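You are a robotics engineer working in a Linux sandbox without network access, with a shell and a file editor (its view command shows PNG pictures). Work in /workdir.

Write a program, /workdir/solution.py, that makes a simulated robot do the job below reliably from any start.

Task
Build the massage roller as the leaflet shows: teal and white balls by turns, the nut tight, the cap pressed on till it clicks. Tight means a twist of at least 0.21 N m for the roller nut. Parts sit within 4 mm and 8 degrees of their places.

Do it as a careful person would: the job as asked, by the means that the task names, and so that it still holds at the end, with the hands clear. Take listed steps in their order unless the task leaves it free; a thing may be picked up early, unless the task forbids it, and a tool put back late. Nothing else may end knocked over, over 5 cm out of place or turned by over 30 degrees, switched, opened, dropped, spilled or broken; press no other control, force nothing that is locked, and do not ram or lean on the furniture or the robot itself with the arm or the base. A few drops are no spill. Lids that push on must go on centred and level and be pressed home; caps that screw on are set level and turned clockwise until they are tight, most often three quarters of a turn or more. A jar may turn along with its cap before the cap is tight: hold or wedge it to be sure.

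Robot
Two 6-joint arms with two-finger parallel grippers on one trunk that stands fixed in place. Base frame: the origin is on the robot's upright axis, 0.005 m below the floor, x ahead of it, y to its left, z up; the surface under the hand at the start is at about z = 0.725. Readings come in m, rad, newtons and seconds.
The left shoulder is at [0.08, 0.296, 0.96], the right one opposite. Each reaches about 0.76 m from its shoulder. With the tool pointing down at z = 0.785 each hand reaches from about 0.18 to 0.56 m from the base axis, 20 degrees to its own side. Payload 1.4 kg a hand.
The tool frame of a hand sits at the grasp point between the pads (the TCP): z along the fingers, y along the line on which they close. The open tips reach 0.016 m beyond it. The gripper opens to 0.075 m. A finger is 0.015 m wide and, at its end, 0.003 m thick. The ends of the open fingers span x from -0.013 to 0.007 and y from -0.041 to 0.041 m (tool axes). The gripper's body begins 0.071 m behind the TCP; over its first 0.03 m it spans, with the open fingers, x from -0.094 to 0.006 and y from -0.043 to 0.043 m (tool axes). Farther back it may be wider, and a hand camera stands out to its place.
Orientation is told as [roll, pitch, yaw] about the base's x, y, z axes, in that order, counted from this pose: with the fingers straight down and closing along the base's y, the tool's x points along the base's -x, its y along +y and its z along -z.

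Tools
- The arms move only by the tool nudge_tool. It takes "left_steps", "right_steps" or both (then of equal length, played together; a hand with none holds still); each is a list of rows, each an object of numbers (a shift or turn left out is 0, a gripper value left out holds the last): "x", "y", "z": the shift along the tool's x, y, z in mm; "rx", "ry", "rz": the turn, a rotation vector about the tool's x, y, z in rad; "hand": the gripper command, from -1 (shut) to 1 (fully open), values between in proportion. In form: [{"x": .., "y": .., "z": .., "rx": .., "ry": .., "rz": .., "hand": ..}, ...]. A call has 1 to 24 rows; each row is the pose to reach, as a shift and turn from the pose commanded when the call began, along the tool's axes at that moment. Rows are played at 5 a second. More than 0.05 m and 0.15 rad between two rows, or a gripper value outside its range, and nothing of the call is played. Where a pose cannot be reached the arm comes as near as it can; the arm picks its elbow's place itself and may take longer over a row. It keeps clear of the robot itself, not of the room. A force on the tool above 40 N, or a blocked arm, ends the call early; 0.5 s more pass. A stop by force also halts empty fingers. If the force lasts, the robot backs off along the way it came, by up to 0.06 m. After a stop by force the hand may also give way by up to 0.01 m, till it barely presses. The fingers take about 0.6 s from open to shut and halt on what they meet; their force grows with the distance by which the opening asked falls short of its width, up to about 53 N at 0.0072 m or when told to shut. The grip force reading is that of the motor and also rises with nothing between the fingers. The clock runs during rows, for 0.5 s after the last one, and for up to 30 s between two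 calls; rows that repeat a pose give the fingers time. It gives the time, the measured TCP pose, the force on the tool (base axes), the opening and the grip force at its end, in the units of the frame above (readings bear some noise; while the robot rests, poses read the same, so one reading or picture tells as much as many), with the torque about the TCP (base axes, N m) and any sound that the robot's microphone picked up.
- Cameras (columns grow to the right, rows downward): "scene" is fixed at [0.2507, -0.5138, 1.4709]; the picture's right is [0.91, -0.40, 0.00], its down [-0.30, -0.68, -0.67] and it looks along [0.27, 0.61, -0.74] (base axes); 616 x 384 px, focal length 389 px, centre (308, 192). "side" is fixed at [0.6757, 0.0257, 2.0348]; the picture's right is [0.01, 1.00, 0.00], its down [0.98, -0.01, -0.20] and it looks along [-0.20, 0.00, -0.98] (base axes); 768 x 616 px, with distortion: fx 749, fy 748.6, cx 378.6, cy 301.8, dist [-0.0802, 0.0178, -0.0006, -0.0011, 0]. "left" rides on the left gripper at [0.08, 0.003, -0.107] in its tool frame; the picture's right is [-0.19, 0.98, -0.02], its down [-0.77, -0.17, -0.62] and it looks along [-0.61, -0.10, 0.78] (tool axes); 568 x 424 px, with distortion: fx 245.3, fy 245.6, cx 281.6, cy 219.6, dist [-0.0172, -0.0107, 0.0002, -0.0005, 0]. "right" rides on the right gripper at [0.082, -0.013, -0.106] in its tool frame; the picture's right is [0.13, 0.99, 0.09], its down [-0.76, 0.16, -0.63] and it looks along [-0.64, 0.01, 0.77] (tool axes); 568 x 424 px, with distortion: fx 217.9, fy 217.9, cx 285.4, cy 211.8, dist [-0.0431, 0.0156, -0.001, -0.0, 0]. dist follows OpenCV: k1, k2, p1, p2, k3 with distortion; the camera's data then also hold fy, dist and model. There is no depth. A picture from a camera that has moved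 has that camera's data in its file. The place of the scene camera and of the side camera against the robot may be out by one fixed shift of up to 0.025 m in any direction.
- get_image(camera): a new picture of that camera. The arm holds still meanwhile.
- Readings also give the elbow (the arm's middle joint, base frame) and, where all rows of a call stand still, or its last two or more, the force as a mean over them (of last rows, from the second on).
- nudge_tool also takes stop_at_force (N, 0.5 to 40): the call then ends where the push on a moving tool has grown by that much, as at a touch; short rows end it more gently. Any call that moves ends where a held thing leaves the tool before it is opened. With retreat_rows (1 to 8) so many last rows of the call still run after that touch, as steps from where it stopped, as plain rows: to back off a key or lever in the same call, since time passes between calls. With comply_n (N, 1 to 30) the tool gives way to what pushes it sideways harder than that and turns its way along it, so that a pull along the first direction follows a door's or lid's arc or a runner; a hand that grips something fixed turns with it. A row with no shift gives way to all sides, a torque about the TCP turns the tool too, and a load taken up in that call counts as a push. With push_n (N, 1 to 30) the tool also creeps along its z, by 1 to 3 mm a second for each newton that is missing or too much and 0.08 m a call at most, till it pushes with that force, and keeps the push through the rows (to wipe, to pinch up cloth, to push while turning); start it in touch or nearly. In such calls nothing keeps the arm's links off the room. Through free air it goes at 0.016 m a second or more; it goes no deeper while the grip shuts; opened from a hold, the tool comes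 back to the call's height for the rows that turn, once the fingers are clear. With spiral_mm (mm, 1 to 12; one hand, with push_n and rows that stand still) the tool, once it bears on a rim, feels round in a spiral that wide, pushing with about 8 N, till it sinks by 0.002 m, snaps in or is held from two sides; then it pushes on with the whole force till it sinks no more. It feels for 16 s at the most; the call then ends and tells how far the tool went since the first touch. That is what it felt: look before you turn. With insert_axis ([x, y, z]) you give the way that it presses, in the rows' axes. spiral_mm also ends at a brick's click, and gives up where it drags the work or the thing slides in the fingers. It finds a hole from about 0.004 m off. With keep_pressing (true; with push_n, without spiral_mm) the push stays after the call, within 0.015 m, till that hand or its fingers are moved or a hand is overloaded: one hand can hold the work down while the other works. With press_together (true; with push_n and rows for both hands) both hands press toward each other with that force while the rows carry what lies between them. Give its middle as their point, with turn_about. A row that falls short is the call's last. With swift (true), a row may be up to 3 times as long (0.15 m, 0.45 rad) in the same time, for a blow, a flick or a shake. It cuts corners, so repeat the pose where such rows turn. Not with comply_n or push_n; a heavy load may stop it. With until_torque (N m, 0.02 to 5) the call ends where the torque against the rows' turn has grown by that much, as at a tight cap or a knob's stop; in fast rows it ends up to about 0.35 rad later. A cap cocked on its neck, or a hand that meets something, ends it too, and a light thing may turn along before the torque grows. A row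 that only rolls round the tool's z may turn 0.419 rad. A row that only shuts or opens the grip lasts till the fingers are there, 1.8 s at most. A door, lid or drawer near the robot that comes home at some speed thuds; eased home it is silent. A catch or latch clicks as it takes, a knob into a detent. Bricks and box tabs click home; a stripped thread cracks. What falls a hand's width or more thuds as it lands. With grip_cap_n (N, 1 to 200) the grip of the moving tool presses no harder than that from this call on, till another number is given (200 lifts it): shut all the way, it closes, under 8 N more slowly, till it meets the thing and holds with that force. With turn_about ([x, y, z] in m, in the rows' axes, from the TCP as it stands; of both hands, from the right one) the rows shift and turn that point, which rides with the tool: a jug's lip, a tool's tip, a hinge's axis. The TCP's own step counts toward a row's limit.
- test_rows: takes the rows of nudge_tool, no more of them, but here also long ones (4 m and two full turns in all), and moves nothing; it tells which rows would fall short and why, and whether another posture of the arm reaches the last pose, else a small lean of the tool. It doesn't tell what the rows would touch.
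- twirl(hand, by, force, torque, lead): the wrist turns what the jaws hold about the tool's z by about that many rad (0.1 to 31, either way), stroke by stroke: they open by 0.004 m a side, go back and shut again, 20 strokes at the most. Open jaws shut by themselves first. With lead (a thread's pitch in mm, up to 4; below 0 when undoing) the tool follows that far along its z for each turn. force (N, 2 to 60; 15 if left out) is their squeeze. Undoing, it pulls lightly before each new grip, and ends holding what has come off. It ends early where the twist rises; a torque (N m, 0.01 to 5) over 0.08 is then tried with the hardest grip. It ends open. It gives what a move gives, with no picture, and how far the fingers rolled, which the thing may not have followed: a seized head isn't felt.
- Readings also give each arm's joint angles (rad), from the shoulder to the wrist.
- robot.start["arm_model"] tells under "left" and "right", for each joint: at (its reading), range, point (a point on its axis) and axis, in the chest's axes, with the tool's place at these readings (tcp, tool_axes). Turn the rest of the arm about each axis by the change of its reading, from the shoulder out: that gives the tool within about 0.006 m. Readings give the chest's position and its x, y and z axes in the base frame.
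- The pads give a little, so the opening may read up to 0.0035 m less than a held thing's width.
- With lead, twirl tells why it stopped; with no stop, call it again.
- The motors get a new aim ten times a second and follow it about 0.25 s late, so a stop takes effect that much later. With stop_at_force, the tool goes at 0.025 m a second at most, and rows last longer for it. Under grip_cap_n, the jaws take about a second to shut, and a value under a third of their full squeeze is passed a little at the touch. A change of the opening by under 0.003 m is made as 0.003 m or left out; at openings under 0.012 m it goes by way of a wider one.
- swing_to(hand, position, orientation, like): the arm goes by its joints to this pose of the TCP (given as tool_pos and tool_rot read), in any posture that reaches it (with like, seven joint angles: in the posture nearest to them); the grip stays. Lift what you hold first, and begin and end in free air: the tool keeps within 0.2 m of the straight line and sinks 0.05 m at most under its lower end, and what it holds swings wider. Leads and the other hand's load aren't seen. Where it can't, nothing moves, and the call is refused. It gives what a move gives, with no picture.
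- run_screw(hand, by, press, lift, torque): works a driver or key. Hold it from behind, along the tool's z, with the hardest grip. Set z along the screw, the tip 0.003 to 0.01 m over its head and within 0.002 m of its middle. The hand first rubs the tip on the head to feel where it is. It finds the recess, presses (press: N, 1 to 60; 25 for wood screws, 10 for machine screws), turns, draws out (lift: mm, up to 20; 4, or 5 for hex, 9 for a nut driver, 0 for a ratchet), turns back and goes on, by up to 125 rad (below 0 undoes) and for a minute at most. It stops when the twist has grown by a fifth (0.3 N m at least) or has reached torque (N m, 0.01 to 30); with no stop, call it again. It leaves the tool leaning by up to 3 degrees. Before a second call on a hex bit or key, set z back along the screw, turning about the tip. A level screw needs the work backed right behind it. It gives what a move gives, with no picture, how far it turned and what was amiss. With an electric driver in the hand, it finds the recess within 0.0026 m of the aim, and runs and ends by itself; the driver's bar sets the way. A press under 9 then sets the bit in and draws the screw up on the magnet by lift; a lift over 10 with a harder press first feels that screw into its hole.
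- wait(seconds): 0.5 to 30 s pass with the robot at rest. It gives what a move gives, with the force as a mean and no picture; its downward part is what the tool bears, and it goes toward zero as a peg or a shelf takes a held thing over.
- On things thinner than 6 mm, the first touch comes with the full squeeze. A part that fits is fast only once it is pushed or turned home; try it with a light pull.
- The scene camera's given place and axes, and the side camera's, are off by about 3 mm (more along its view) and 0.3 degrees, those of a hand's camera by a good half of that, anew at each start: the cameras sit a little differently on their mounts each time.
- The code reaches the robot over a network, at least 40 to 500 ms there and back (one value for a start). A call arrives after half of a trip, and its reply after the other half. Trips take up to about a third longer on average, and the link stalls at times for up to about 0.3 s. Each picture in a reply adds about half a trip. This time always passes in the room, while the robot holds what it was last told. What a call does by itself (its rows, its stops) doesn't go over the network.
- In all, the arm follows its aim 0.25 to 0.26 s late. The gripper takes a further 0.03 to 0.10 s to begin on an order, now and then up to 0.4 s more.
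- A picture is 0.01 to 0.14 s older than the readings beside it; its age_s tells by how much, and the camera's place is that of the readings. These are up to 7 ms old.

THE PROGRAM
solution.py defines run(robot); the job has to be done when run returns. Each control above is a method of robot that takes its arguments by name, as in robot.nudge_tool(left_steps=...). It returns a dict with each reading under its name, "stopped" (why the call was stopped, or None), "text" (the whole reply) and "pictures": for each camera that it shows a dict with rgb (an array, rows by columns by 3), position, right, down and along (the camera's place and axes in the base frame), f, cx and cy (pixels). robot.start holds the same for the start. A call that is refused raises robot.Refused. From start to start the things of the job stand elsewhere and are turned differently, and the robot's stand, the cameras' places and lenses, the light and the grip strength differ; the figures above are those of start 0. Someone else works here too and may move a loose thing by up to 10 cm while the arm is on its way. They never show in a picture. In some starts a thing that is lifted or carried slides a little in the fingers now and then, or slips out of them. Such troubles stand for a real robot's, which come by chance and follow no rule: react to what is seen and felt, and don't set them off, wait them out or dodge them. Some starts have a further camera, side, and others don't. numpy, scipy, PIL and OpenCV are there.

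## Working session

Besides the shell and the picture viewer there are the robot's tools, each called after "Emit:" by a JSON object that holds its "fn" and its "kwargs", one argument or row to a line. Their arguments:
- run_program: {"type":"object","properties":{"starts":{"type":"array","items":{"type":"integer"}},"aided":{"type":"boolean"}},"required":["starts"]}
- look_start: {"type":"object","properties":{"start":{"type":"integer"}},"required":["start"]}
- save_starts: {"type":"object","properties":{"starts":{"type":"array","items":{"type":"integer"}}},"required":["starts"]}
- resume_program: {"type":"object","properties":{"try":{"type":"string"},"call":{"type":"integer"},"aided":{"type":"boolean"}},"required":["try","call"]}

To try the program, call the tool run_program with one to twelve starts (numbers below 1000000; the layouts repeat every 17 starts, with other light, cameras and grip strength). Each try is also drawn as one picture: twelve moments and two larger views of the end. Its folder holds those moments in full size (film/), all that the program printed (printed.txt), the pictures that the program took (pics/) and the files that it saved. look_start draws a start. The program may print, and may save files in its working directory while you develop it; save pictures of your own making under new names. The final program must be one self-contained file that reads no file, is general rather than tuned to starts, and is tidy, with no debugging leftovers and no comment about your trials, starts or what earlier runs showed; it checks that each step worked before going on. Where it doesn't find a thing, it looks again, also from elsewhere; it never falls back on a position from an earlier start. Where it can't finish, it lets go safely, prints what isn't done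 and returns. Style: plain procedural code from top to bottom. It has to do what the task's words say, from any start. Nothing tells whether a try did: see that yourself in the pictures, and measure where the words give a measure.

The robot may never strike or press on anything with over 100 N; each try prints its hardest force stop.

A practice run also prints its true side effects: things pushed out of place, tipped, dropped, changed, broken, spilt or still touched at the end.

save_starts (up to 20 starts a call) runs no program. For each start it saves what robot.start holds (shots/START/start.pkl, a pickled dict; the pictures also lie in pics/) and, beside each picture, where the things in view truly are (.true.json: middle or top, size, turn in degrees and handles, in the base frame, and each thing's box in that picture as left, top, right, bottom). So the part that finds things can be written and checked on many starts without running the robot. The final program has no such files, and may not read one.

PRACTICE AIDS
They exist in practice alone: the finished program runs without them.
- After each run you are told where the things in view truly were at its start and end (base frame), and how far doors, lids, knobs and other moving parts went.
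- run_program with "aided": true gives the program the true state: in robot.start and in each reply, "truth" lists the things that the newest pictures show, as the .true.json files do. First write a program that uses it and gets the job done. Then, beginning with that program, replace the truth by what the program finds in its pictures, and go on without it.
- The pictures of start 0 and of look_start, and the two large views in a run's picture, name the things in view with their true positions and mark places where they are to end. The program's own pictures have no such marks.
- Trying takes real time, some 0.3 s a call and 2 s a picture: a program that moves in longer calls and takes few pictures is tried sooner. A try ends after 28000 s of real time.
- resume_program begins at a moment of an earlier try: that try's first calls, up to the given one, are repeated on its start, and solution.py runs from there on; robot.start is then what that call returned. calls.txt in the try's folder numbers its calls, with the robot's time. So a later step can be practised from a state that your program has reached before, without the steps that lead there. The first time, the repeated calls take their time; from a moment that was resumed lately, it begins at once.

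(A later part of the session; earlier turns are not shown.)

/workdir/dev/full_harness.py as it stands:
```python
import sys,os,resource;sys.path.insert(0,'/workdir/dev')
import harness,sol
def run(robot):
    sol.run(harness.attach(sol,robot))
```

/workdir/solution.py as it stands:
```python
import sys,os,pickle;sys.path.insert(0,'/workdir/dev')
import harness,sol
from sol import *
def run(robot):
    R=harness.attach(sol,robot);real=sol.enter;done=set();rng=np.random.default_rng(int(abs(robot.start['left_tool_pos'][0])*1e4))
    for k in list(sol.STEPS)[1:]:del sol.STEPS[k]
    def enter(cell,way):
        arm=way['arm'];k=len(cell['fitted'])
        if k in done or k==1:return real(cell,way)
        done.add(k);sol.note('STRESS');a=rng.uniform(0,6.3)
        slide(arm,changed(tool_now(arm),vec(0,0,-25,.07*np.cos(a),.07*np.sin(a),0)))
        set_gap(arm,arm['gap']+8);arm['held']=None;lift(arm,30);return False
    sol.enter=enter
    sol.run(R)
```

Emit:
{"fn": "run_program", "kwargs": {
  "starts": [4,110,5,13]
}}

```text
start 4: the program ran to its end; ended at 1629 s after 553 calls; force stops 0; side effects: none; picture: runs/031_start4/film.png
truly, at the start (base frame, m): steel rod middle [0.641, 0.116, 0.772], turned 61.0 degrees; steel rod middle [0.651, 0.084, 0.772], turned -62.0 degrees; steel rod middle [0.672, 0.026, 0.772], turned 153.0 degrees; steel rod middle [0.646, -0.037, 0.772], turned -82.0 degrees; massage ball middle [0.55, 0.14, 0.733], turned 111.0 degrees; massage ball middle [0.475, -0.387, 0.725], turned 23.0 degrees; massage ball middle [0.508, 0.085, 0.733], turned 82.0 degrees; massage ball middle [0.414, 0.046, 0.733], turned 10.0 degrees; massage ball middle [0.521, 0.02, 0.733], turned 37.0 degrees; massage ball middle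 [0.484, -0.239, 0.733], turned 167.0 degrees; massage ball middle [0.33, -0.303, 0.725], turned 73.0 degrees; massage ball middle [0.422, -0.279, 0.733], turned -8.0 degrees; massage ball middle [0.43, 0.087, 0.733], turned -34.0 degrees; massage ball middle [0.442, 0.137, 0.733], turned 33.0 degrees; massage ball middle [0.516, -0.193, 0.733], turned -105.0 degrees; massage ball middle [0.345, -0.243, 0.725], turned 132.0 degrees
truly, at the end (base frame, m): steel rod middle [0.572, -0.085, 0.784], turned -43.0 degrees; steel rod middle [0.529, -0.123, 0.784], turned -63.0 degrees; steel rod middle [0.731, -0.002, 0.715], turned -5.0 degrees; steel rod middle [0.532, -0.082, 0.784], turned -99.0 degrees; massage ball middle [0.55, 0.14, 0.733], turned 111.0 degrees; massage ball middle [0.475, -0.387, 0.725], turned 23.0 degrees; massage ball middle [0.508, 0.085, 0.733], turned 82.0 degrees; massage ball middle [0.414, 0.046, 0.733], turned 10.0 degrees; massage ball middle [0.521, 0.02, 0.733], turned 37.0 degrees; massage ball middle [0.484, -0.239, 0.733], turned 167.0 degrees; massage ball middle [0.33, -0.303, 0.725], turned 73.0 degrees; massage ball middle [0.422, -0.279, 0.733], turned -8.0 degrees; massage ball middle [0.43, 0.087, 0.733], turned -34.0 degrees; massage ball middle [0.441, 0.137, 0.733], turned 33.0 degrees; massage ball middle [0.516, -0.193, 0.733], turned -105.0 degrees; massage ball middle [0.345, -0.243, 0.725], turned 132.0 degrees
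Not done: the rods.

start 110: the program ran to its end; ended at 1331 s after 549 calls; force stops 0; side effects: none; picture: runs/031_start110/film.png
truly, at the start (base frame, m): steel rod middle [0.69, 0.026, 0.785], turned -93.0 degrees; steel rod middle [0.648, -0.012, 0.785], turned -147.0 degrees; steel rod middle [0.625, -0.02, 0.785], turned -78.0 degrees; steel rod middle [0.615, -0.046, 0.785], turned 61.0 degrees; massage ball middle [0.342, -0.135, 0.745], turned -39.0 degrees; massage ball middle [0.213, -0.207, 0.737], turned -98.0 degrees; massage ball middle [0.56, 0.093, 0.745], turned -158.0 degrees; massage ball middle [0.375, -0.082, 0.745], turned 95.0 degrees; massage ball middle [0.55, 0.197, 0.745], turned -108.0 degrees; massage ball middle [0.217, -0.105, 0.745], turned 7.0 degrees; massage ball middle [0.507, 0.04, 0.745], turned -153.0 degrees; massage ball middle [0.266, -0.042, 0.745], turned 57.0 degrees; massage ball middle [0.514, 0.122, 0.745], turned -135.0 degrees; massage ball middle [0.604, 0.134, 0.745], turned -47.0 degrees; massage ball middle [0.416, 0.083, 0.745], turned -41.0 degrees; massage ball middle [0.335, 0.012, 0.745], turned 75.0 degrees
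truly, at the end (base frame, m): steel rod middle [0.474, -0.027, 0.797], turned -96.0 degrees; steel rod middle [0.693, -0.047, 0.735], turned -132.0 degrees; steel rod middle [0.473, -0.085, 0.797], turned -88.0 degrees; steel rod middle [0.444, -0.055, 0.797], turned -38.0 degrees; massage ball middle [0.342, -0.135, 0.745], turned -39.0 degrees; massage ball middle [0.213, -0.207, 0.737], turned -98.0 degrees; massage ball middle [0.56, 0.093, 0.745], turned -158.0 degrees; massage ball middle [0.375, -0.082, 0.745], turned 95.0 degrees; massage ball middle [0.55, 0.197, 0.745], turned -108.0 degrees; massage ball middle [0.217, -0.105, 0.745], turned 7.0 degrees; massage ball middle [0.507, 0.039, 0.745], turned -153.0 degrees; massage ball middle [0.266, -0.042, 0.745], turned 57.0 degrees; massage ball middle [0.514, 0.122, 0.745], turned -135.0 degrees; massage ball middle [0.604, 0.134, 0.745], turned -47.0 degrees; massage ball middle [0.416, 0.083, 0.745], turned -41.0 degrees; massage ball middle [0.335, 0.012, 0.745], turned 75.0 degrees
Not done: the rods.

start 5: the program ran to its end; ended at 1527 s after 572 calls; force stops 0; side effects: none; picture: runs/031_start5/film.png
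truly, at the start (base frame, m): steel rod middle [0.561, 0.125, 0.782], turned -85.0 degrees; steel rod middle [0.529, 0.107, 0.782], turned -25.0 degrees; steel rod middle [0.537, 0.055, 0.782], turned 143.0 degrees; steel rod middle [0.566, -0.006, 0.782], turned -125.0 degrees; massage ball middle [0.433, 0.216, 0.734], turned -171.0 degrees; massage ball middle [0.376, -0.392, 0.734], turned -33.0 degrees; massage ball middle [0.436, 0.03, 0.742], turned 48.0 degrees; massage ball middle [0.41, 0.104, 0.742], turned 154.0 degrees; massage ball middle [0.328, -0.236, 0.742], turned -34.0 degrees; massage ball middle [0.325, -0.053, 0.742], turned -10.0 degrees; massage ball middle [0.238, -0.219, 0.734], turned 86.0 degrees; massage ball middle [0.23, 0.185, 0.734], turned 2.0 degrees; massage ball middle [0.39, -0.215, 0.742], turned 62.0 degrees; massage ball middle [0.324, 0.063, 0.742], turned -8.0 degrees; massage ball middle [0.405, -0.262, 0.742], turned 133.0 degrees; massage ball middle [0.258, -0.14, 0.734], turned 172.0 degrees
truly, at the end (base frame, m): steel rod middle [0.479, -0.098, 0.794], turned 135.0 degrees; steel rod middle [0.438, -0.099, 0.794], turned -33.0 degrees; steel rod middle [0.437, -0.058, 0.794], turned 117.0 degrees; steel rod middle [0.615, 0.031, 0.73], turned -42.0 degrees; massage ball middle [0.433, 0.216, 0.734], turned -171.0 degrees; massage ball middle [0.376, -0.392, 0.734], turned -33.0 degrees; massage ball middle [0.436, 0.03, 0.742], turned 48.0 degrees; massage ball middle [0.41, 0.104, 0.742], turned 155.0 degrees; massage ball middle [0.328, -0.236, 0.742], turned -34.0 degrees; massage ball middle [0.32, -0.054, 0.742], turned -23.0 degrees; massage ball middle [0.238, -0.219, 0.734], turned 86.0 degrees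; massage ball middle [0.23, 0.185, 0.734], turned 2.0 degrees; massage ball middle [0.39, -0.215, 0.742], turned 62.0 degrees; massage ball middle [0.324, 0.063, 0.742], turned -8.0 degrees; massage ball middle [0.405, -0.262, 0.742], turned 133.0 degrees; massage ball middle [0.258, -0.14, 0.734], turned 172.0 degrees
Not done: the rods.

start 13: the program ran to its end; ended at 1470 s after 562 calls; force stops 0; side effects: none; picture: runs/031_start13/film.png
truly, at the start (base frame, m): steel rod middle [0.587, 0.184, 0.772], turned 120.0 degrees; steel rod middle [0.569, 0.117, 0.772], turned 44.0 degrees; steel rod middle [0.582, 0.077, 0.772], turned -94.0 degrees; steel rod middle [0.558, 0.029, 0.772], turned -70.0 degrees; massage ball middle [0.428, 0.244, 0.724], turned 160.0 degrees; massage ball middle [0.462, 0.165, 0.732], turned 71.0 degrees; massage ball middle [0.459, 0.091, 0.732], turned -70.0 degrees; massage ball middle [0.38, 0.046, 0.732], turned -150.0 degrees; massage ball middle [0.433, -0.14, 0.732], turned 130.0 degrees; massage ball middle [0.413, -0.193, 0.732], turned 115.0 degrees; massage ball middle [0.395, 0.183, 0.732], turned -23.0 degrees; massage ball middle [0.309, -0.241, 0.732], turned -134.0 degrees; massage ball middle [0.35, -0.232, 0.732], turned 106.0 degrees; massage ball middle [0.376, 0.106, 0.732], turned 164.0 degrees; massage ball middle [0.417, -0.286, 0.732], turned -175.0 degrees; massage ball middle [0.254, -0.147, 0.724], turned 150.0 degrees
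truly, at the end (base frame, m): steel rod middle [0.454, -0.029, 0.784], turned 85.0 degrees; steel rod middle [0.451, -0.07, 0.784], turned 26.0 degrees; steel rod middle [0.584, 0.132, 0.745], turned -1.0 degrees; steel rod middle [0.492, -0.073, 0.784], turned 155.0 degrees; massage ball middle [0.428, 0.244, 0.724], turned 160.0 degrees; massage ball middle [0.462, 0.165, 0.732], turned 71.0 degrees; massage ball middle [0.459, 0.091, 0.732], turned -70.0 degrees; massage ball middle [0.38, 0.046, 0.732], turned -150.0 degrees; massage ball middle [0.433, -0.14, 0.732], turned 130.0 degrees; massage ball middle [0.413, -0.193, 0.732], turned 115.0 degrees; massage ball middle [0.395, 0.183, 0.732], turned -23.0 degrees; massage ball middle [0.309, -0.241, 0.732], turned -134.0 degrees; massage ball middle [0.35, -0.232, 0.732], turned 106.0 degrees; massage ball middle [0.376, 0.106, 0.732], turned 164.0 degrees; massage ball middle [0.417, -0.286, 0.732], turned -175.0 degrees; massage ball middle [0.254, -0.147, 0.724], turned 150.0 degrees
Not done: the rods.
```

```bash
cd /workdir; cat dev/show.sh; for r in 4 110 5 13; do echo == $r; dev/show.sh 031_start$r '\]   |MARK|NUT|trimmed|SURVEY|entered' | sed -E 's/array//g; s/[()]//g; s/ ,/,/g' | cut -c1-200 | grep -v "pick" | tail -40; done
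```

```text
#!/bin/bash
# show.sh run [exclude-pattern]
grep -Ev "${2:-  trim}" /workdir/runs/$1/dev.txt | sed -E 's/np.float64//g; s/([0-9]\.[0-9]{2})[0-9]+/\1/g; s/ +/ /g'
== 4
[35 90] PLAN 'left', 'rod', [89.98, 72.64, 53.31], 1.0, [-20.7, 20.7, 66. ], [ 1.05, -0.47, -0.79, 5., 1.28, 0., 43. ]
[48 148] gap 6.6 [-2.29 2.6 -1.77]
[74 190] SITS rod 0.53 [ 0.49 0.25 -1.26]
[79 206] PLAN 'right', 'rod', [111.98, 137.96, 53.14], 1.0, [-20.7, -20.7, 66. ], [ 1.05, 0.47, 0.63, 5., 1.43, 0., 43. ]
[87 225] gap 6.6 [ 0.49 2.69 -0.82]
[88 229] STRESS
[91 236] MISHAP
[121 307] PLAN 'right', 'rod', [ 87.3, 194., 53.35], 1.0, [-20.7, -20.7, 66. ], [ 1.05, 0.63, 0.63, 5., 1.6, 0., 43. ]
[129 356] gap 6.6 [ 1.07 1.01 -1.05]
[155 403] SITS rod 0.56 [ 0.16 0.27 -1.16]
[159 418] PLAN 'left', 'rod', [ 75.66, 225.27, 53.4 ], 1.0, [20.7, 20.7, 66. ], [ 1.2, -0.31, -0.94, 5., 1.51, 0., 43. ]
[166 435] gap 6.6 [1.54 0.02 0.11]
[167 438] STRESS
[170 445] MISHAP
[199 513] PLAN 'left', 'rod', [128., 190.99, 5.79], 0.00, [ 0.88, 0.47, 0., -112.43, 37.41, 3.9 ], [ 2.4, 0., 9., 0., 15.16, 0., 10. ]
[216 577] gap 6.3 [ 4.68 -0.81 -3.3 ]
[217 580] SET DOWN [ 0.88 0.47 0. -112.43 37.41 3.9 ]
[224 599] MISHAP
[252 665] PLAN 'left', 'rod', [-110.02, 39.27, 5.29], 0.00, [20.7, 20.7, 66. ], [ 1.2, 0., -0.94, 5., 2.98, 0., 43. ]
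[268 727] gap 6.6 [-2.66 0.81 1.85]
[291 771] SITS rod 0.70 [-0.12 -0.22 -0.89]
[296 788] PLAN 'right', 'rod', [125.59, 83.84, 5.39], 0.02, [ -0.67, 0.74, 0., -130.93, -40.38, 3.9 ], [-0.75, 3.14, 9., 0., 16.72, -0.9, 43. ]
[309 826] gap 0.0 [2.52 1.26 0.14]
[311 830] MISHAP
[343 903] PLAN None
[343 903] MISHAP
[368 992] PLAN None
[368 992] MISHAP
[393 1081] PLAN None
[393 1081] MISHAP
[418 1169] PLAN None
[418 1169] MISHAP
[447 1263] PLAN None
[447 1263] MISHAP
[472 1350] PLAN None
[472 1350] MISHAP
[497 1439] PLAN None
[497 1439] MISHAP
[524 1530] PLAN None
[524 1530] MISHAP
== 110
[39 77] PLAN 'left', 'rod', [ 89.62, 213.49, 53.33], 1.0, [-20.7, 20.7, 66. ], [ 1.05, 0.31, 0.31, 5., 1.46, 0., 43. ]
[47 118] gap 6.5 [ 2.03 -1.9 2.16]
[73 151] SITS rod 0.63 [ 0.23 -0.14 -0.22]
[77 162] PLAN 'right', 'rod', [ 91.06, 109.46, 53.46], 1.0, [ 20.7, -20.7, 66. ], [ 1.05, 1.73, 1.1, 5., 2.1, 0., 43. ]
[84 176] gap 6.5 [ 0.28 0.25 -0.11]
[85 178] STRESS
[88 184] MISHAP
[119 243] PLAN 'right', 'rod', [ 79.38, 134.48, 52.97], 1.0, [ 20.7, -20.7, 66. ], [ 1.05, 1.26, 1.1, 5., 2.15, 0., 43. ]
[127 286] gap 6.5 [-0.81 1.28 -0.58]
[153 319] SITS rod 0.64 [ 0.08 0. -0.87]
[157 330] PLAN 'left', 'rod', [ 89.25, 156.72, 53.1 ], 1.0, [-20.7, -20.7, 66. ], [ 1.05, 0.31, 0.47, 5., 1.57, 0., 43. ]
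[165 344] gap 6.5 [ 1.75 -1.08 0.16]
[166 347] STRESS
[169 353] MISHAP
[201 412] PLAN 'left', 'rod', [ 50.51, 145.64, 4.35], 0.00, [ -0.91, -0.41, 0., -137.9, 8.08, 3.9 ], [-0.75, 3.14, 9., 0., 34.27, 0.22, 28. ]
[212 459] gap 6.5 [ 2.54 0.97 -1.3 ]
[213 462] SET DOWN [ -0.91 -0.41 0. -137.9 8.08 3.9 ]
[218 476] MISHAP
[247 528] PLAN 'right', 'rod', [-134.66, 7.31, 4.13], 0.00, [-20.7, -20.7, 66. ], [ 1.05, 0., 0.94, 5., 2.86, 0., 43. ]
[258 575] gap 6.5 [-1.33 -4.18 1.43]
[284 612] SITS rod 0.52 [ 0.14 0.13 -1.15]
[288 624] PLAN None
[288 624] MISHAP
[317 675] PLAN None
[317 675] MISHAP
[346 758] PLAN None
[346 758] MISHAP
[375 842] PLAN None
[375 842] MISHAP
[404 923] PLAN None
[404 923] MISHAP
[433 1002] PLAN None
[433 1002] MISHAP
[462 1083] PLAN None
[462 1083] MISHAP
[491 1166] PLAN None
[491 1166] MISHAP
[520 1248] PLAN None
[520 1248] MISHAP
== 5
[39 90] PLAN 'left', 'rod', [ 82.2, 131.72, 53.25], 1.0, [-20.7, 20.7, 66. ], [ 1.05, -0.31, -0.79, 5., 1.37, 0., 43. ]
[46 135] gap 6.89 [-2.44 -0.38 0.08]
[71 169] SITS rod 0.43 [-0.35 -0.59 1.18]
[75 181] PLAN 'left', 'rod', [110.27, 69.83, 53.4 ], 1.0, [-20.7, -20.7, 66. ], [ 1.2, -0.63, -0.63, 5., 1.48, 0., 43. ]
[82 198] gap 6.7 [-4.01 -0.68 1.22]
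[83 200] STRESS
[86 207] MISHAP
[115 269] PLAN 'left', 'rod', [ 76.05, 182.91, 53.69], 1.0, [-20.7, -20.7, 66. ], [ 1.2, -0.47, -0.63, 5., 1.69, 0., 43. ]
[122 312] gap 6.7 [0.19 1.14 0.03]
[144 347] SITS rod 0.58 [ 0.32 0.11 -1.18]
[149 361] PLAN 'left', 'rod', [108.4, 200.37, 53.73], 1.0, [20.7, 20.7, 66. ], [ 1.2, -0.31, -0.94, 5., 1.48, 0., 43. ]
[156 375] gap 6.5 [ 0.41 0.66 -0.13]
[157 378] STRESS
[160 384] MISHAP
[191 448] PLAN 'left', 'rod', [ 50.33, 199.18, 5.44], 0.00, [20.7, 20.7, 66. ], [ 1.5, 0., -1.41, 5., 15.38, 0.9, 43. ]
[206 503] gap 0.0 [-1.62 0.97 0.58]
[208 509] MISHAP
[237 567] PLAN 'left', 'rod', [ 87.65, 210.26, 3.9 ], 3.20e-05, [ 0.01, 1., 0., -75.06, 24.08, 3.9 ], [-0.9, 3.14, 9., 0., 11.31, 0., 43. ]
[247 614] gap 6.8 [ 0.4 -0.77 1.93]
[248 617] SET DOWN [ 0.01 1. 0. -75.06 24.08 3.9 ]
[255 634] MISHAP
[286 697] PLAN 'right', 'rod', [-76.01, 26.38, 6.42], 0.00, [ 20.7, -20.7, 66. ], [ 1.35, 0., 1.1, 5., 4.66, 0., 43. ]
[289 735] MISHAP
[320 800] PLAN None
[320 800] MISHAP
[349 890] PLAN 'right', 'rod', [-123., -16.23, 22.13], 0.34, [ 20.7, -20.7, 66. ], [ 0.9, 0., 1.26, 5., 21.62, 0.67, 43. ]
[352 928] MISHAP
[383 992] PLAN 'right', 'rod', [-123.43, -20.37, 5.93], 0.00, [ 20.7, -20.7, 66. ], [ 1.2, 0., 0.94, 5., 3.68, 0., 43. ]
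[393 1040] gap 6.5 [-0.35 -3.98 2.25]
[418 1084] SITS rod 0.57 [-0.34 -0.81 -1.17]
[422 1097] PLAN None
[422 1097] MISHAP
[451 1159] PLAN 'right', 'rod', [169.32, 117.05, 18.3 ], 0.27, [ -0.78, -0.63, -0., 37.71, 194.55, 3.9 ], [-1.05, 3.14, 9., 0., 17.68, -0.22, 43. ]
[454 1198] MISHAP
[485 1261] PLAN None
[485 1261] MISHAP
[514 1350] PLAN None
[514 1350] MISHAP
[543 1438] PLAN None
[543 1438] MISHAP
== 13
[165 379] gap 6.6 [ 1.56 -1.34 -0.36]
[166 382] STRESS
[169 388] MISHAP
[200 450] no view look_from_above
[200 450] PLAN 'left', 'rod', [106.82, 175.57, 23.77], 0.37, [20.7, 20.7, 66. ], [ 1.05, 0., -1.1, 5., 14.92, -0.22, 43. ]
[204 490] MISHAP
[232 546] no view look_from_above
[232 546] PLAN None
[232 546] MISHAP
[261 632] no view look_from_above
[261 632] PLAN None
[261 632] MISHAP
[288 715] no view look_from_above
[288 715] PLAN 'right', 'rod', [132.67, 55.86, 8.99], 0.15, [ 20.7, -20.7, 66. ], [ 0.9, 0., 1.26, 5., 20.72, -0.9, 43. ]
[292 756] MISHAP
[322 820] no view look_from_above
[322 820] PLAN 'right', 'rod', [166.51, 66.54, 12.86], 0.16, [ -0.78, -0.63, 0., -99.06, 55.32, 3.9 ], [-1.05, 3.14, 9., 0., 39.35, 0.45, 43. ]
[325 858] MISHAP
[354 917] no view look_from_above
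[354 917] PLAN None
[354 917] MISHAP
[383 1002] no view look_from_above
[383 1002] PLAN 'left', 'rod', [154.34, 65.13, 2.5 ], 0.11, [ -0.35, 0.94, 0., -98.18, -79.69, 3.9 ], [-0.9, 3.14, 9., 0., 12.99, -0.45, 43. ]
[397 1056] gap 6.6 [0.07 0.43 0.44]
[398 1059] SET DOWN [ -0.35 0.94 0. -98.18 -79.69 3.9 ]
[400 1064] SLID 0.54 0.45 [ 5.62 -1.47 3.18 0.01 -0.01 0.02]
[405 1075] MISHAP
[433 1132] no view look_from_above
[433 1132] PLAN 'right', 'rod', [-99.16, -76.41, 5.21], -0.00, [ 20.7, -20.7, 66. ], [ 1.2, 0., 0.94, 5., 3.14, 0., 43. ]
[445 1182] gap 6.6 [-2.92 -0.84 2.26]
[471 1223] SITS rod 0.51 [-0.6 -0.94 -0.79]
[475 1235] PLAN 'right', 'rod', [-222.88, -143., 24.05], 0.53, [20.7, 20.7, 66. ], [ 0.75, 0., -0.79, 5., 9.64, 0.22, 43. ]
[479 1245] MISHAP
[506 1300] no view look_from_above
[506 1300] PLAN None
[506 1300] MISHAP
[533 1382] no view look_from_above
[533 1382] PLAN None
[533 1382] MISHAP
[562 1470] no view look_from_above
```

```bash
cd /workdir && cat dev/harness.py dev/t76.py dev/z3.py; for r in 4 110 5 13; do echo == $r; grep SURVEY runs/031_start$r/dev.txt | sed -E 's/np.float64//g' | while read l; do echo "$l" | cut -c1-12 | tr '\n' ' '; echo "$l" | grep -oE "\('ro'[^']*" | tr -d '()\n'; echo; done | tail -9; done
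```

```text
"""recording wrapper for development runs"""
import os;os.environ['OMP_NUM_THREADS']=os.environ['OPENBLAS_NUM_THREADS']='1'
import pickle,time,sys,re,traceback
import numpy as np,cv2
cv2.setNumThreads(1)
np.set_printoptions(suppress=True,linewidth=200,precision=2)
KNOWN=re.compile(r'^(time_s|(left|right)_|chest |(left|right) joints allow)')
class Rec:
    def __init__(s,robot,n=0):
        s._r=robot;s.start=robot.start;s.Refused=robot.Refused;s.n=n;s.t=0;s.f=open('log.pkl','wb');s.txt=open('dev.txt','w')
    def note(s,*a):print('[%d %.0f]'%(s.n,s.t),*a,file=s.txt,flush=True)
    def put(s,tag,x):pickle.dump((tag,s.n,x),s.f);s.f.flush()
    def __getattr__(s,name):
        def call(**kw):
            s.n+=1
            try:r=getattr(s._r,name)(**kw)
            except s.Refused as e:s.note('REFUSED',name,e);raise
            s.t=r.get('time_s',s.t);s.put('call',(name,kw,{k:v for k,v in r.items() if k!='pictures'}))
            extra=[l for l in r['text'].split('\n') if l.strip() and not KNOWN.match(l)]
            if extra and name!='get_image':s.note('REPLY',name,' | '.join(extra)[:400])
            return r
        return call
def small(v):
    return {k:x for k,x in v.items() if k not in('rgb','grey','free')}|{'free':cv2.imencode('.png',v['free'])[1]}
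def state(cell):
    return {**{k:v for k,v in cell.items() if k not in('robot','views','first views','first layers')},'arms':[{k:v for k,v in a.items() if k not in('robot','other')} for a in cell['arms']]}
def attach(sol,robot,n=0):
    R=Rec(robot,n);sol.note=R.note;sol.put=R.put
    def wrap(name):
        f=getattr(sol,name)
        def g(*a,**k):
            v=f(*a,**k)
            if v:v['n']=R.n;R.put('view',small(v))
            else:R.note('no view',name)
            return v
        setattr(sol,name,g)
    wrap('look');wrap('look_from_above')
    sol.mark=lambda cell,tag='':(R.note('MARK',tag,'cpu %.0f'%time.process_time()),R.put('state',state(cell)))
    return R
def load(path):
    out=[]
    with open(path+'/log.pkl','rb') as f:
        while True:
            try: out.append(pickle.load(f))
            except Exception: return out
def full(v):
    v=dict(v);v['rgb']=np.float32(cv2.imread(v['file'])[...,::-1]);v['grey']=v['rgb']@np.float32([.3,.5,.2]);v['free']=cv2.imdecode(v['free'],0);return v
def views(path):
    import glob
    L=load(path);N=[n for t,n,x in L if t=='call' and x[0]=='get_image'];F=sorted(glob.glob(path+'/pics/*.png'),key=lambda f:int(os.path.basename(f).split('_')[0]))
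    F=dict(zip(N,F[-len(N):]));return [dict(x,file=F[n]) for t,n,x in L if t=='view']
def restore(path,n,R):
    cell=[x for t,m,x in load(path) if t=='state' and m==n][-1];cell['robot']=R
    for a,b in zip(cell['arms'],cell['arms'][::-1]):a['robot']=R;a['other']=b
    return cell
def first(sol,path,cell):
    n=[n for t,n,x in load(path) if t=='state'][0];V=[v for v in views(path) if v['n']<=n]
    k=min(i for i,v in enumerate(V) if v['camera']=='scene' or i==len(V)-1)
    cell['first views']=vs=[full(v) for v in V[max(k-12,2):k+1]];cell['first layers']={z:sol.edge_map(vs,z) for z in sol.MAP_LEVELS}
def replay(sol,path,cell):
    import glob,json
    L=load(path);C=[(n,x) for t,n,x in L if t=='call'];N=[n for n,x in C if x[0]=='get_image']
    F=dict(zip(N,sorted(glob.glob(path+'/pics/*.png'),key=lambda f:int(os.path.basename(f).split('_')[0]))[-len(N):]));out=[]
    class Fake:
        def get_image(s,camera):
            j=json.load(open(F[n][:-4]+'.json'));j['rgb']=cv2.imread(F[n])[...,::-1];return {'pictures':{camera:j}}
    cell['robot']=Fake()
    for n,x in C:
        if x[0]!='get_image':[sol.take_reading(a,x[2]) for a in cell['arms']]
        elif x[1]['camera']!='scene':out.append(dict(sol.look(cell,cell['arms'][x[1]['camera']=='right']),n=n))
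    return out
from viz import *
import harness as H,sol,time,glob
sol.note=lambda *a:a[0]=='  fallen' and print('   ',a[1].round(),a[2],vec(*a[3:]))
p='runs/'+sys.argv[1];V=H.views(p);kind=sys.argv[2];F={};H.first(sol,p,F)
for n in map(int,sys.argv[3:]):
    cell=H.restore(p,n,None)|F;cell['doubted']=[];vs=[H.full(v) for v in V if n-29<v['n']<=n];t=time.time()
    layers={z: edge_map(vs, z) for z in MAP_LEVELS}
    print(p,n,len(vs),[(q['T'][:3,3].round(),q['T'][:3,2],round(q['rank'],2)) for q in find_parts(cell,vs,layers) if q['kind']==kind],'%.0f s'%(time.time()-t),flush=True)
from viz import *
import harness as H
# z3.py half run point n,n,n [run point n,n ...]: zooms with the noted parts drawn in
ims=[];A=sys.argv[2:];h=float(sys.argv[1])
for k in range(0,len(A),3):
    r,p='runs/'+A[k],vec(*eval(A[k+1]));V={v['n']:v for v in H.views(r)};L=H.load(r)
    for n in eval(A[k+2]+','):
        st=[x for t,m,x in L if t=='state' and m<=n][-1];v=H.full(V[n])
        pts=[apply(q['T'],np.linspace(-53*UP,53*UP,12)) for q in st['loose'] if q['kind']=='rod']+[SOCKETS]
        ims.append(zoom(v,p,h,190/h,pts,text=n,gain=1.3,hv=h*.75))
mont(ims,3,'v/a.png')
== 4
[343 903] SU 'ro', 175, 114, 0, 0.0, 0.68]
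[368 992] SU 'ro', 176, 114, 0, -0.0, 0.63]
[393 1081] S 'ro', 176, 113, 0, 0.0, 0.56]
[418 1169] S 'ro', 175, 114, 0, -0.0, 0.53]
[447 1263] S 'ro', 176, 114, -1, 0.0, 0.59]
[472 1350] S 'ro', 167, 97, 6, 0.1, 0.53]
[497 1439] S 'ro', 171, 130, 3, 0.1, 0.55]
[524 1530] S 'ro', 160, 117, 10, 0.2, 0.57]
[553 1628] S 'ro', 176, 114, -1, -0.0, 0.54]
== 110
[317 675] SU 'ro', 153, 100, -4, 0.0, 0.63]
[346 758] SU 'ro', 144, 165, 4, 0.1, 0.49]
[375 842] SU 'ro', 147, 165, 4, 0.0, 0.43]
[404 923] SU 'ro', 144, 164, 4, 0.1, 0.39]
[433 1002] S 'ro', 165, 166, 3, 0.1, 0.5]
[462 1083] S 'ro', 168, 167, 2, 0.1, 0.41]
[491 1166] S 'ro', 174, 165, 20, 0.5, 0.43]
[520 1248] S 'ro', 147, 169, 4, 0.2, 0.38]
[549 1331] S 'ro', 145, 167, 5, 0.0, 0.38]
== 5
[286 697] SU 'ro', 161, 107, 5, 0.2, 0.58, 
[320 800] SU 'ro', 163, 109, 4, 0.2, 0.59, 
[349 890] SU 'ro', -123, -21, 6, -0.0, 0.58, 
[383 992] SU 'ro', -123, -20, 6, 0.0, 0.55, 
[451 1159] S 'ro', 169, 117, 18, 0.3, 0.46]
[485 1261] S 'ro', 161, 107, 6, 0.2, 0.4]
[514 1350] S 'ro', 146, 94, 11, 0.3, 0.48]
[543 1438] S 'ro', 154, 110, 17, 0.4, 0.4]
[572 1527] S 'ro', 150, 94, 6, 0.2, 0.48]
== 13
[261 632] SU 'ro', 150, 63, 6, 0.2, 0.5, 
[288 715] SU 'ro', 168, 73, 8, 0.2, 0.52, 
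[322 820] SU 'ro', 170, 74, 3, -0.1, 0.5, 
[354 917] SU 'ro', 107, 192, 20, 0.1, 0.5, 
[383 1002] S 'ro', 107, 179, 17, 0.2, 0.46, 
[433 1132] S 'ro', -99, -76, 5, -0.0, 0.53, 
[506 1300] S 
[533 1382] S 'ro', 117, 178, 10, 0.0, 0.49]
[562 1470] S 'ro', -274, -77, 45, 1.0, 0.39]
```

View /workdir/runs/031_start13/film.png

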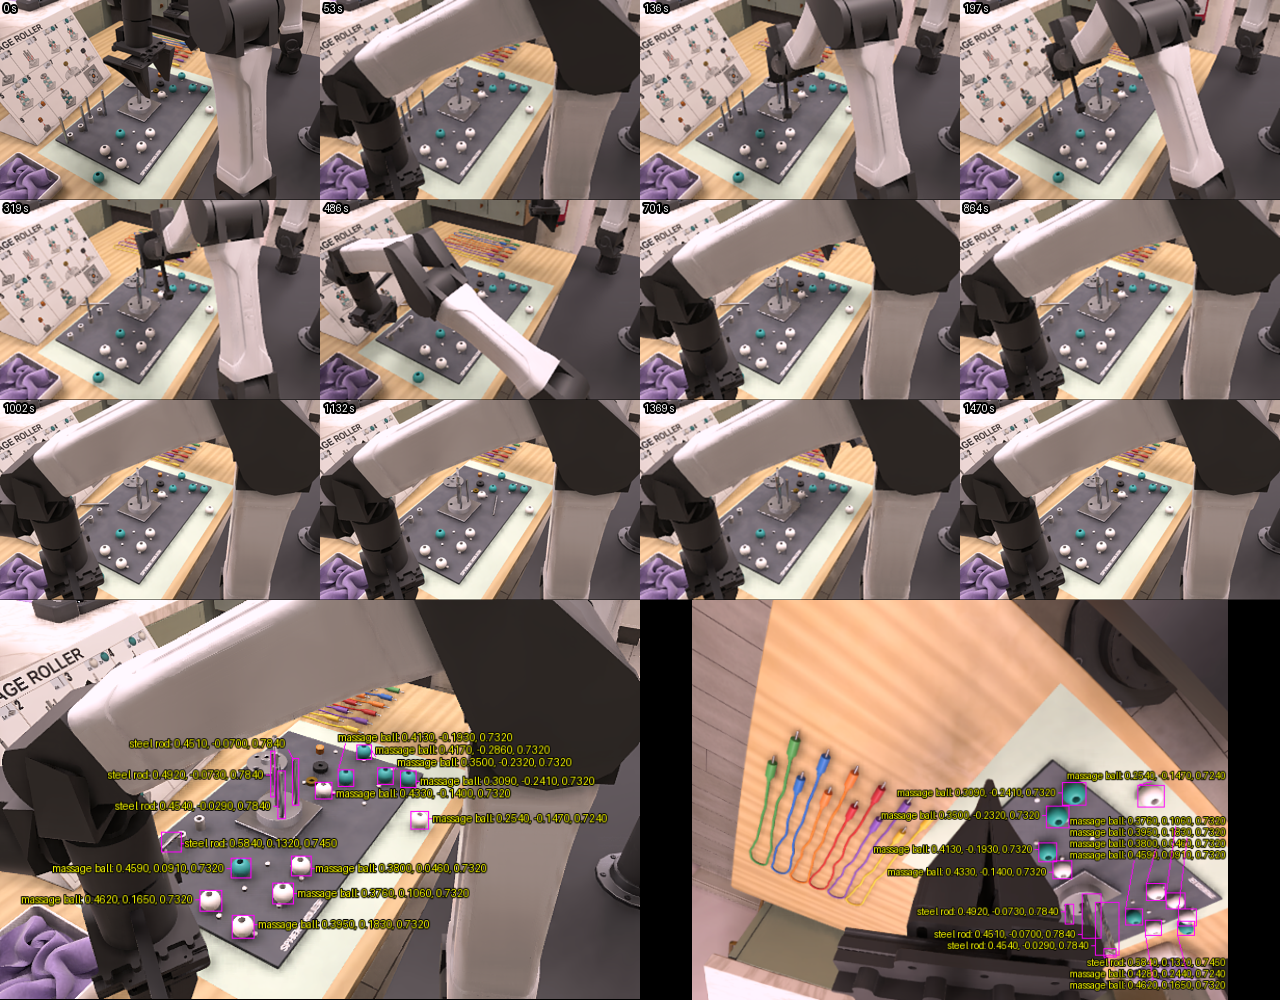

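```bash
cd /workdir && cp dev/full_harness.py solution.py && rm -rf old/src_032 && cp -r src old/src_032 && df -h /workdir | tail -1 && du -sh runs
```

```text
/dev/vda        252G  6.8G   75G   9% /
4.7G	runs
```

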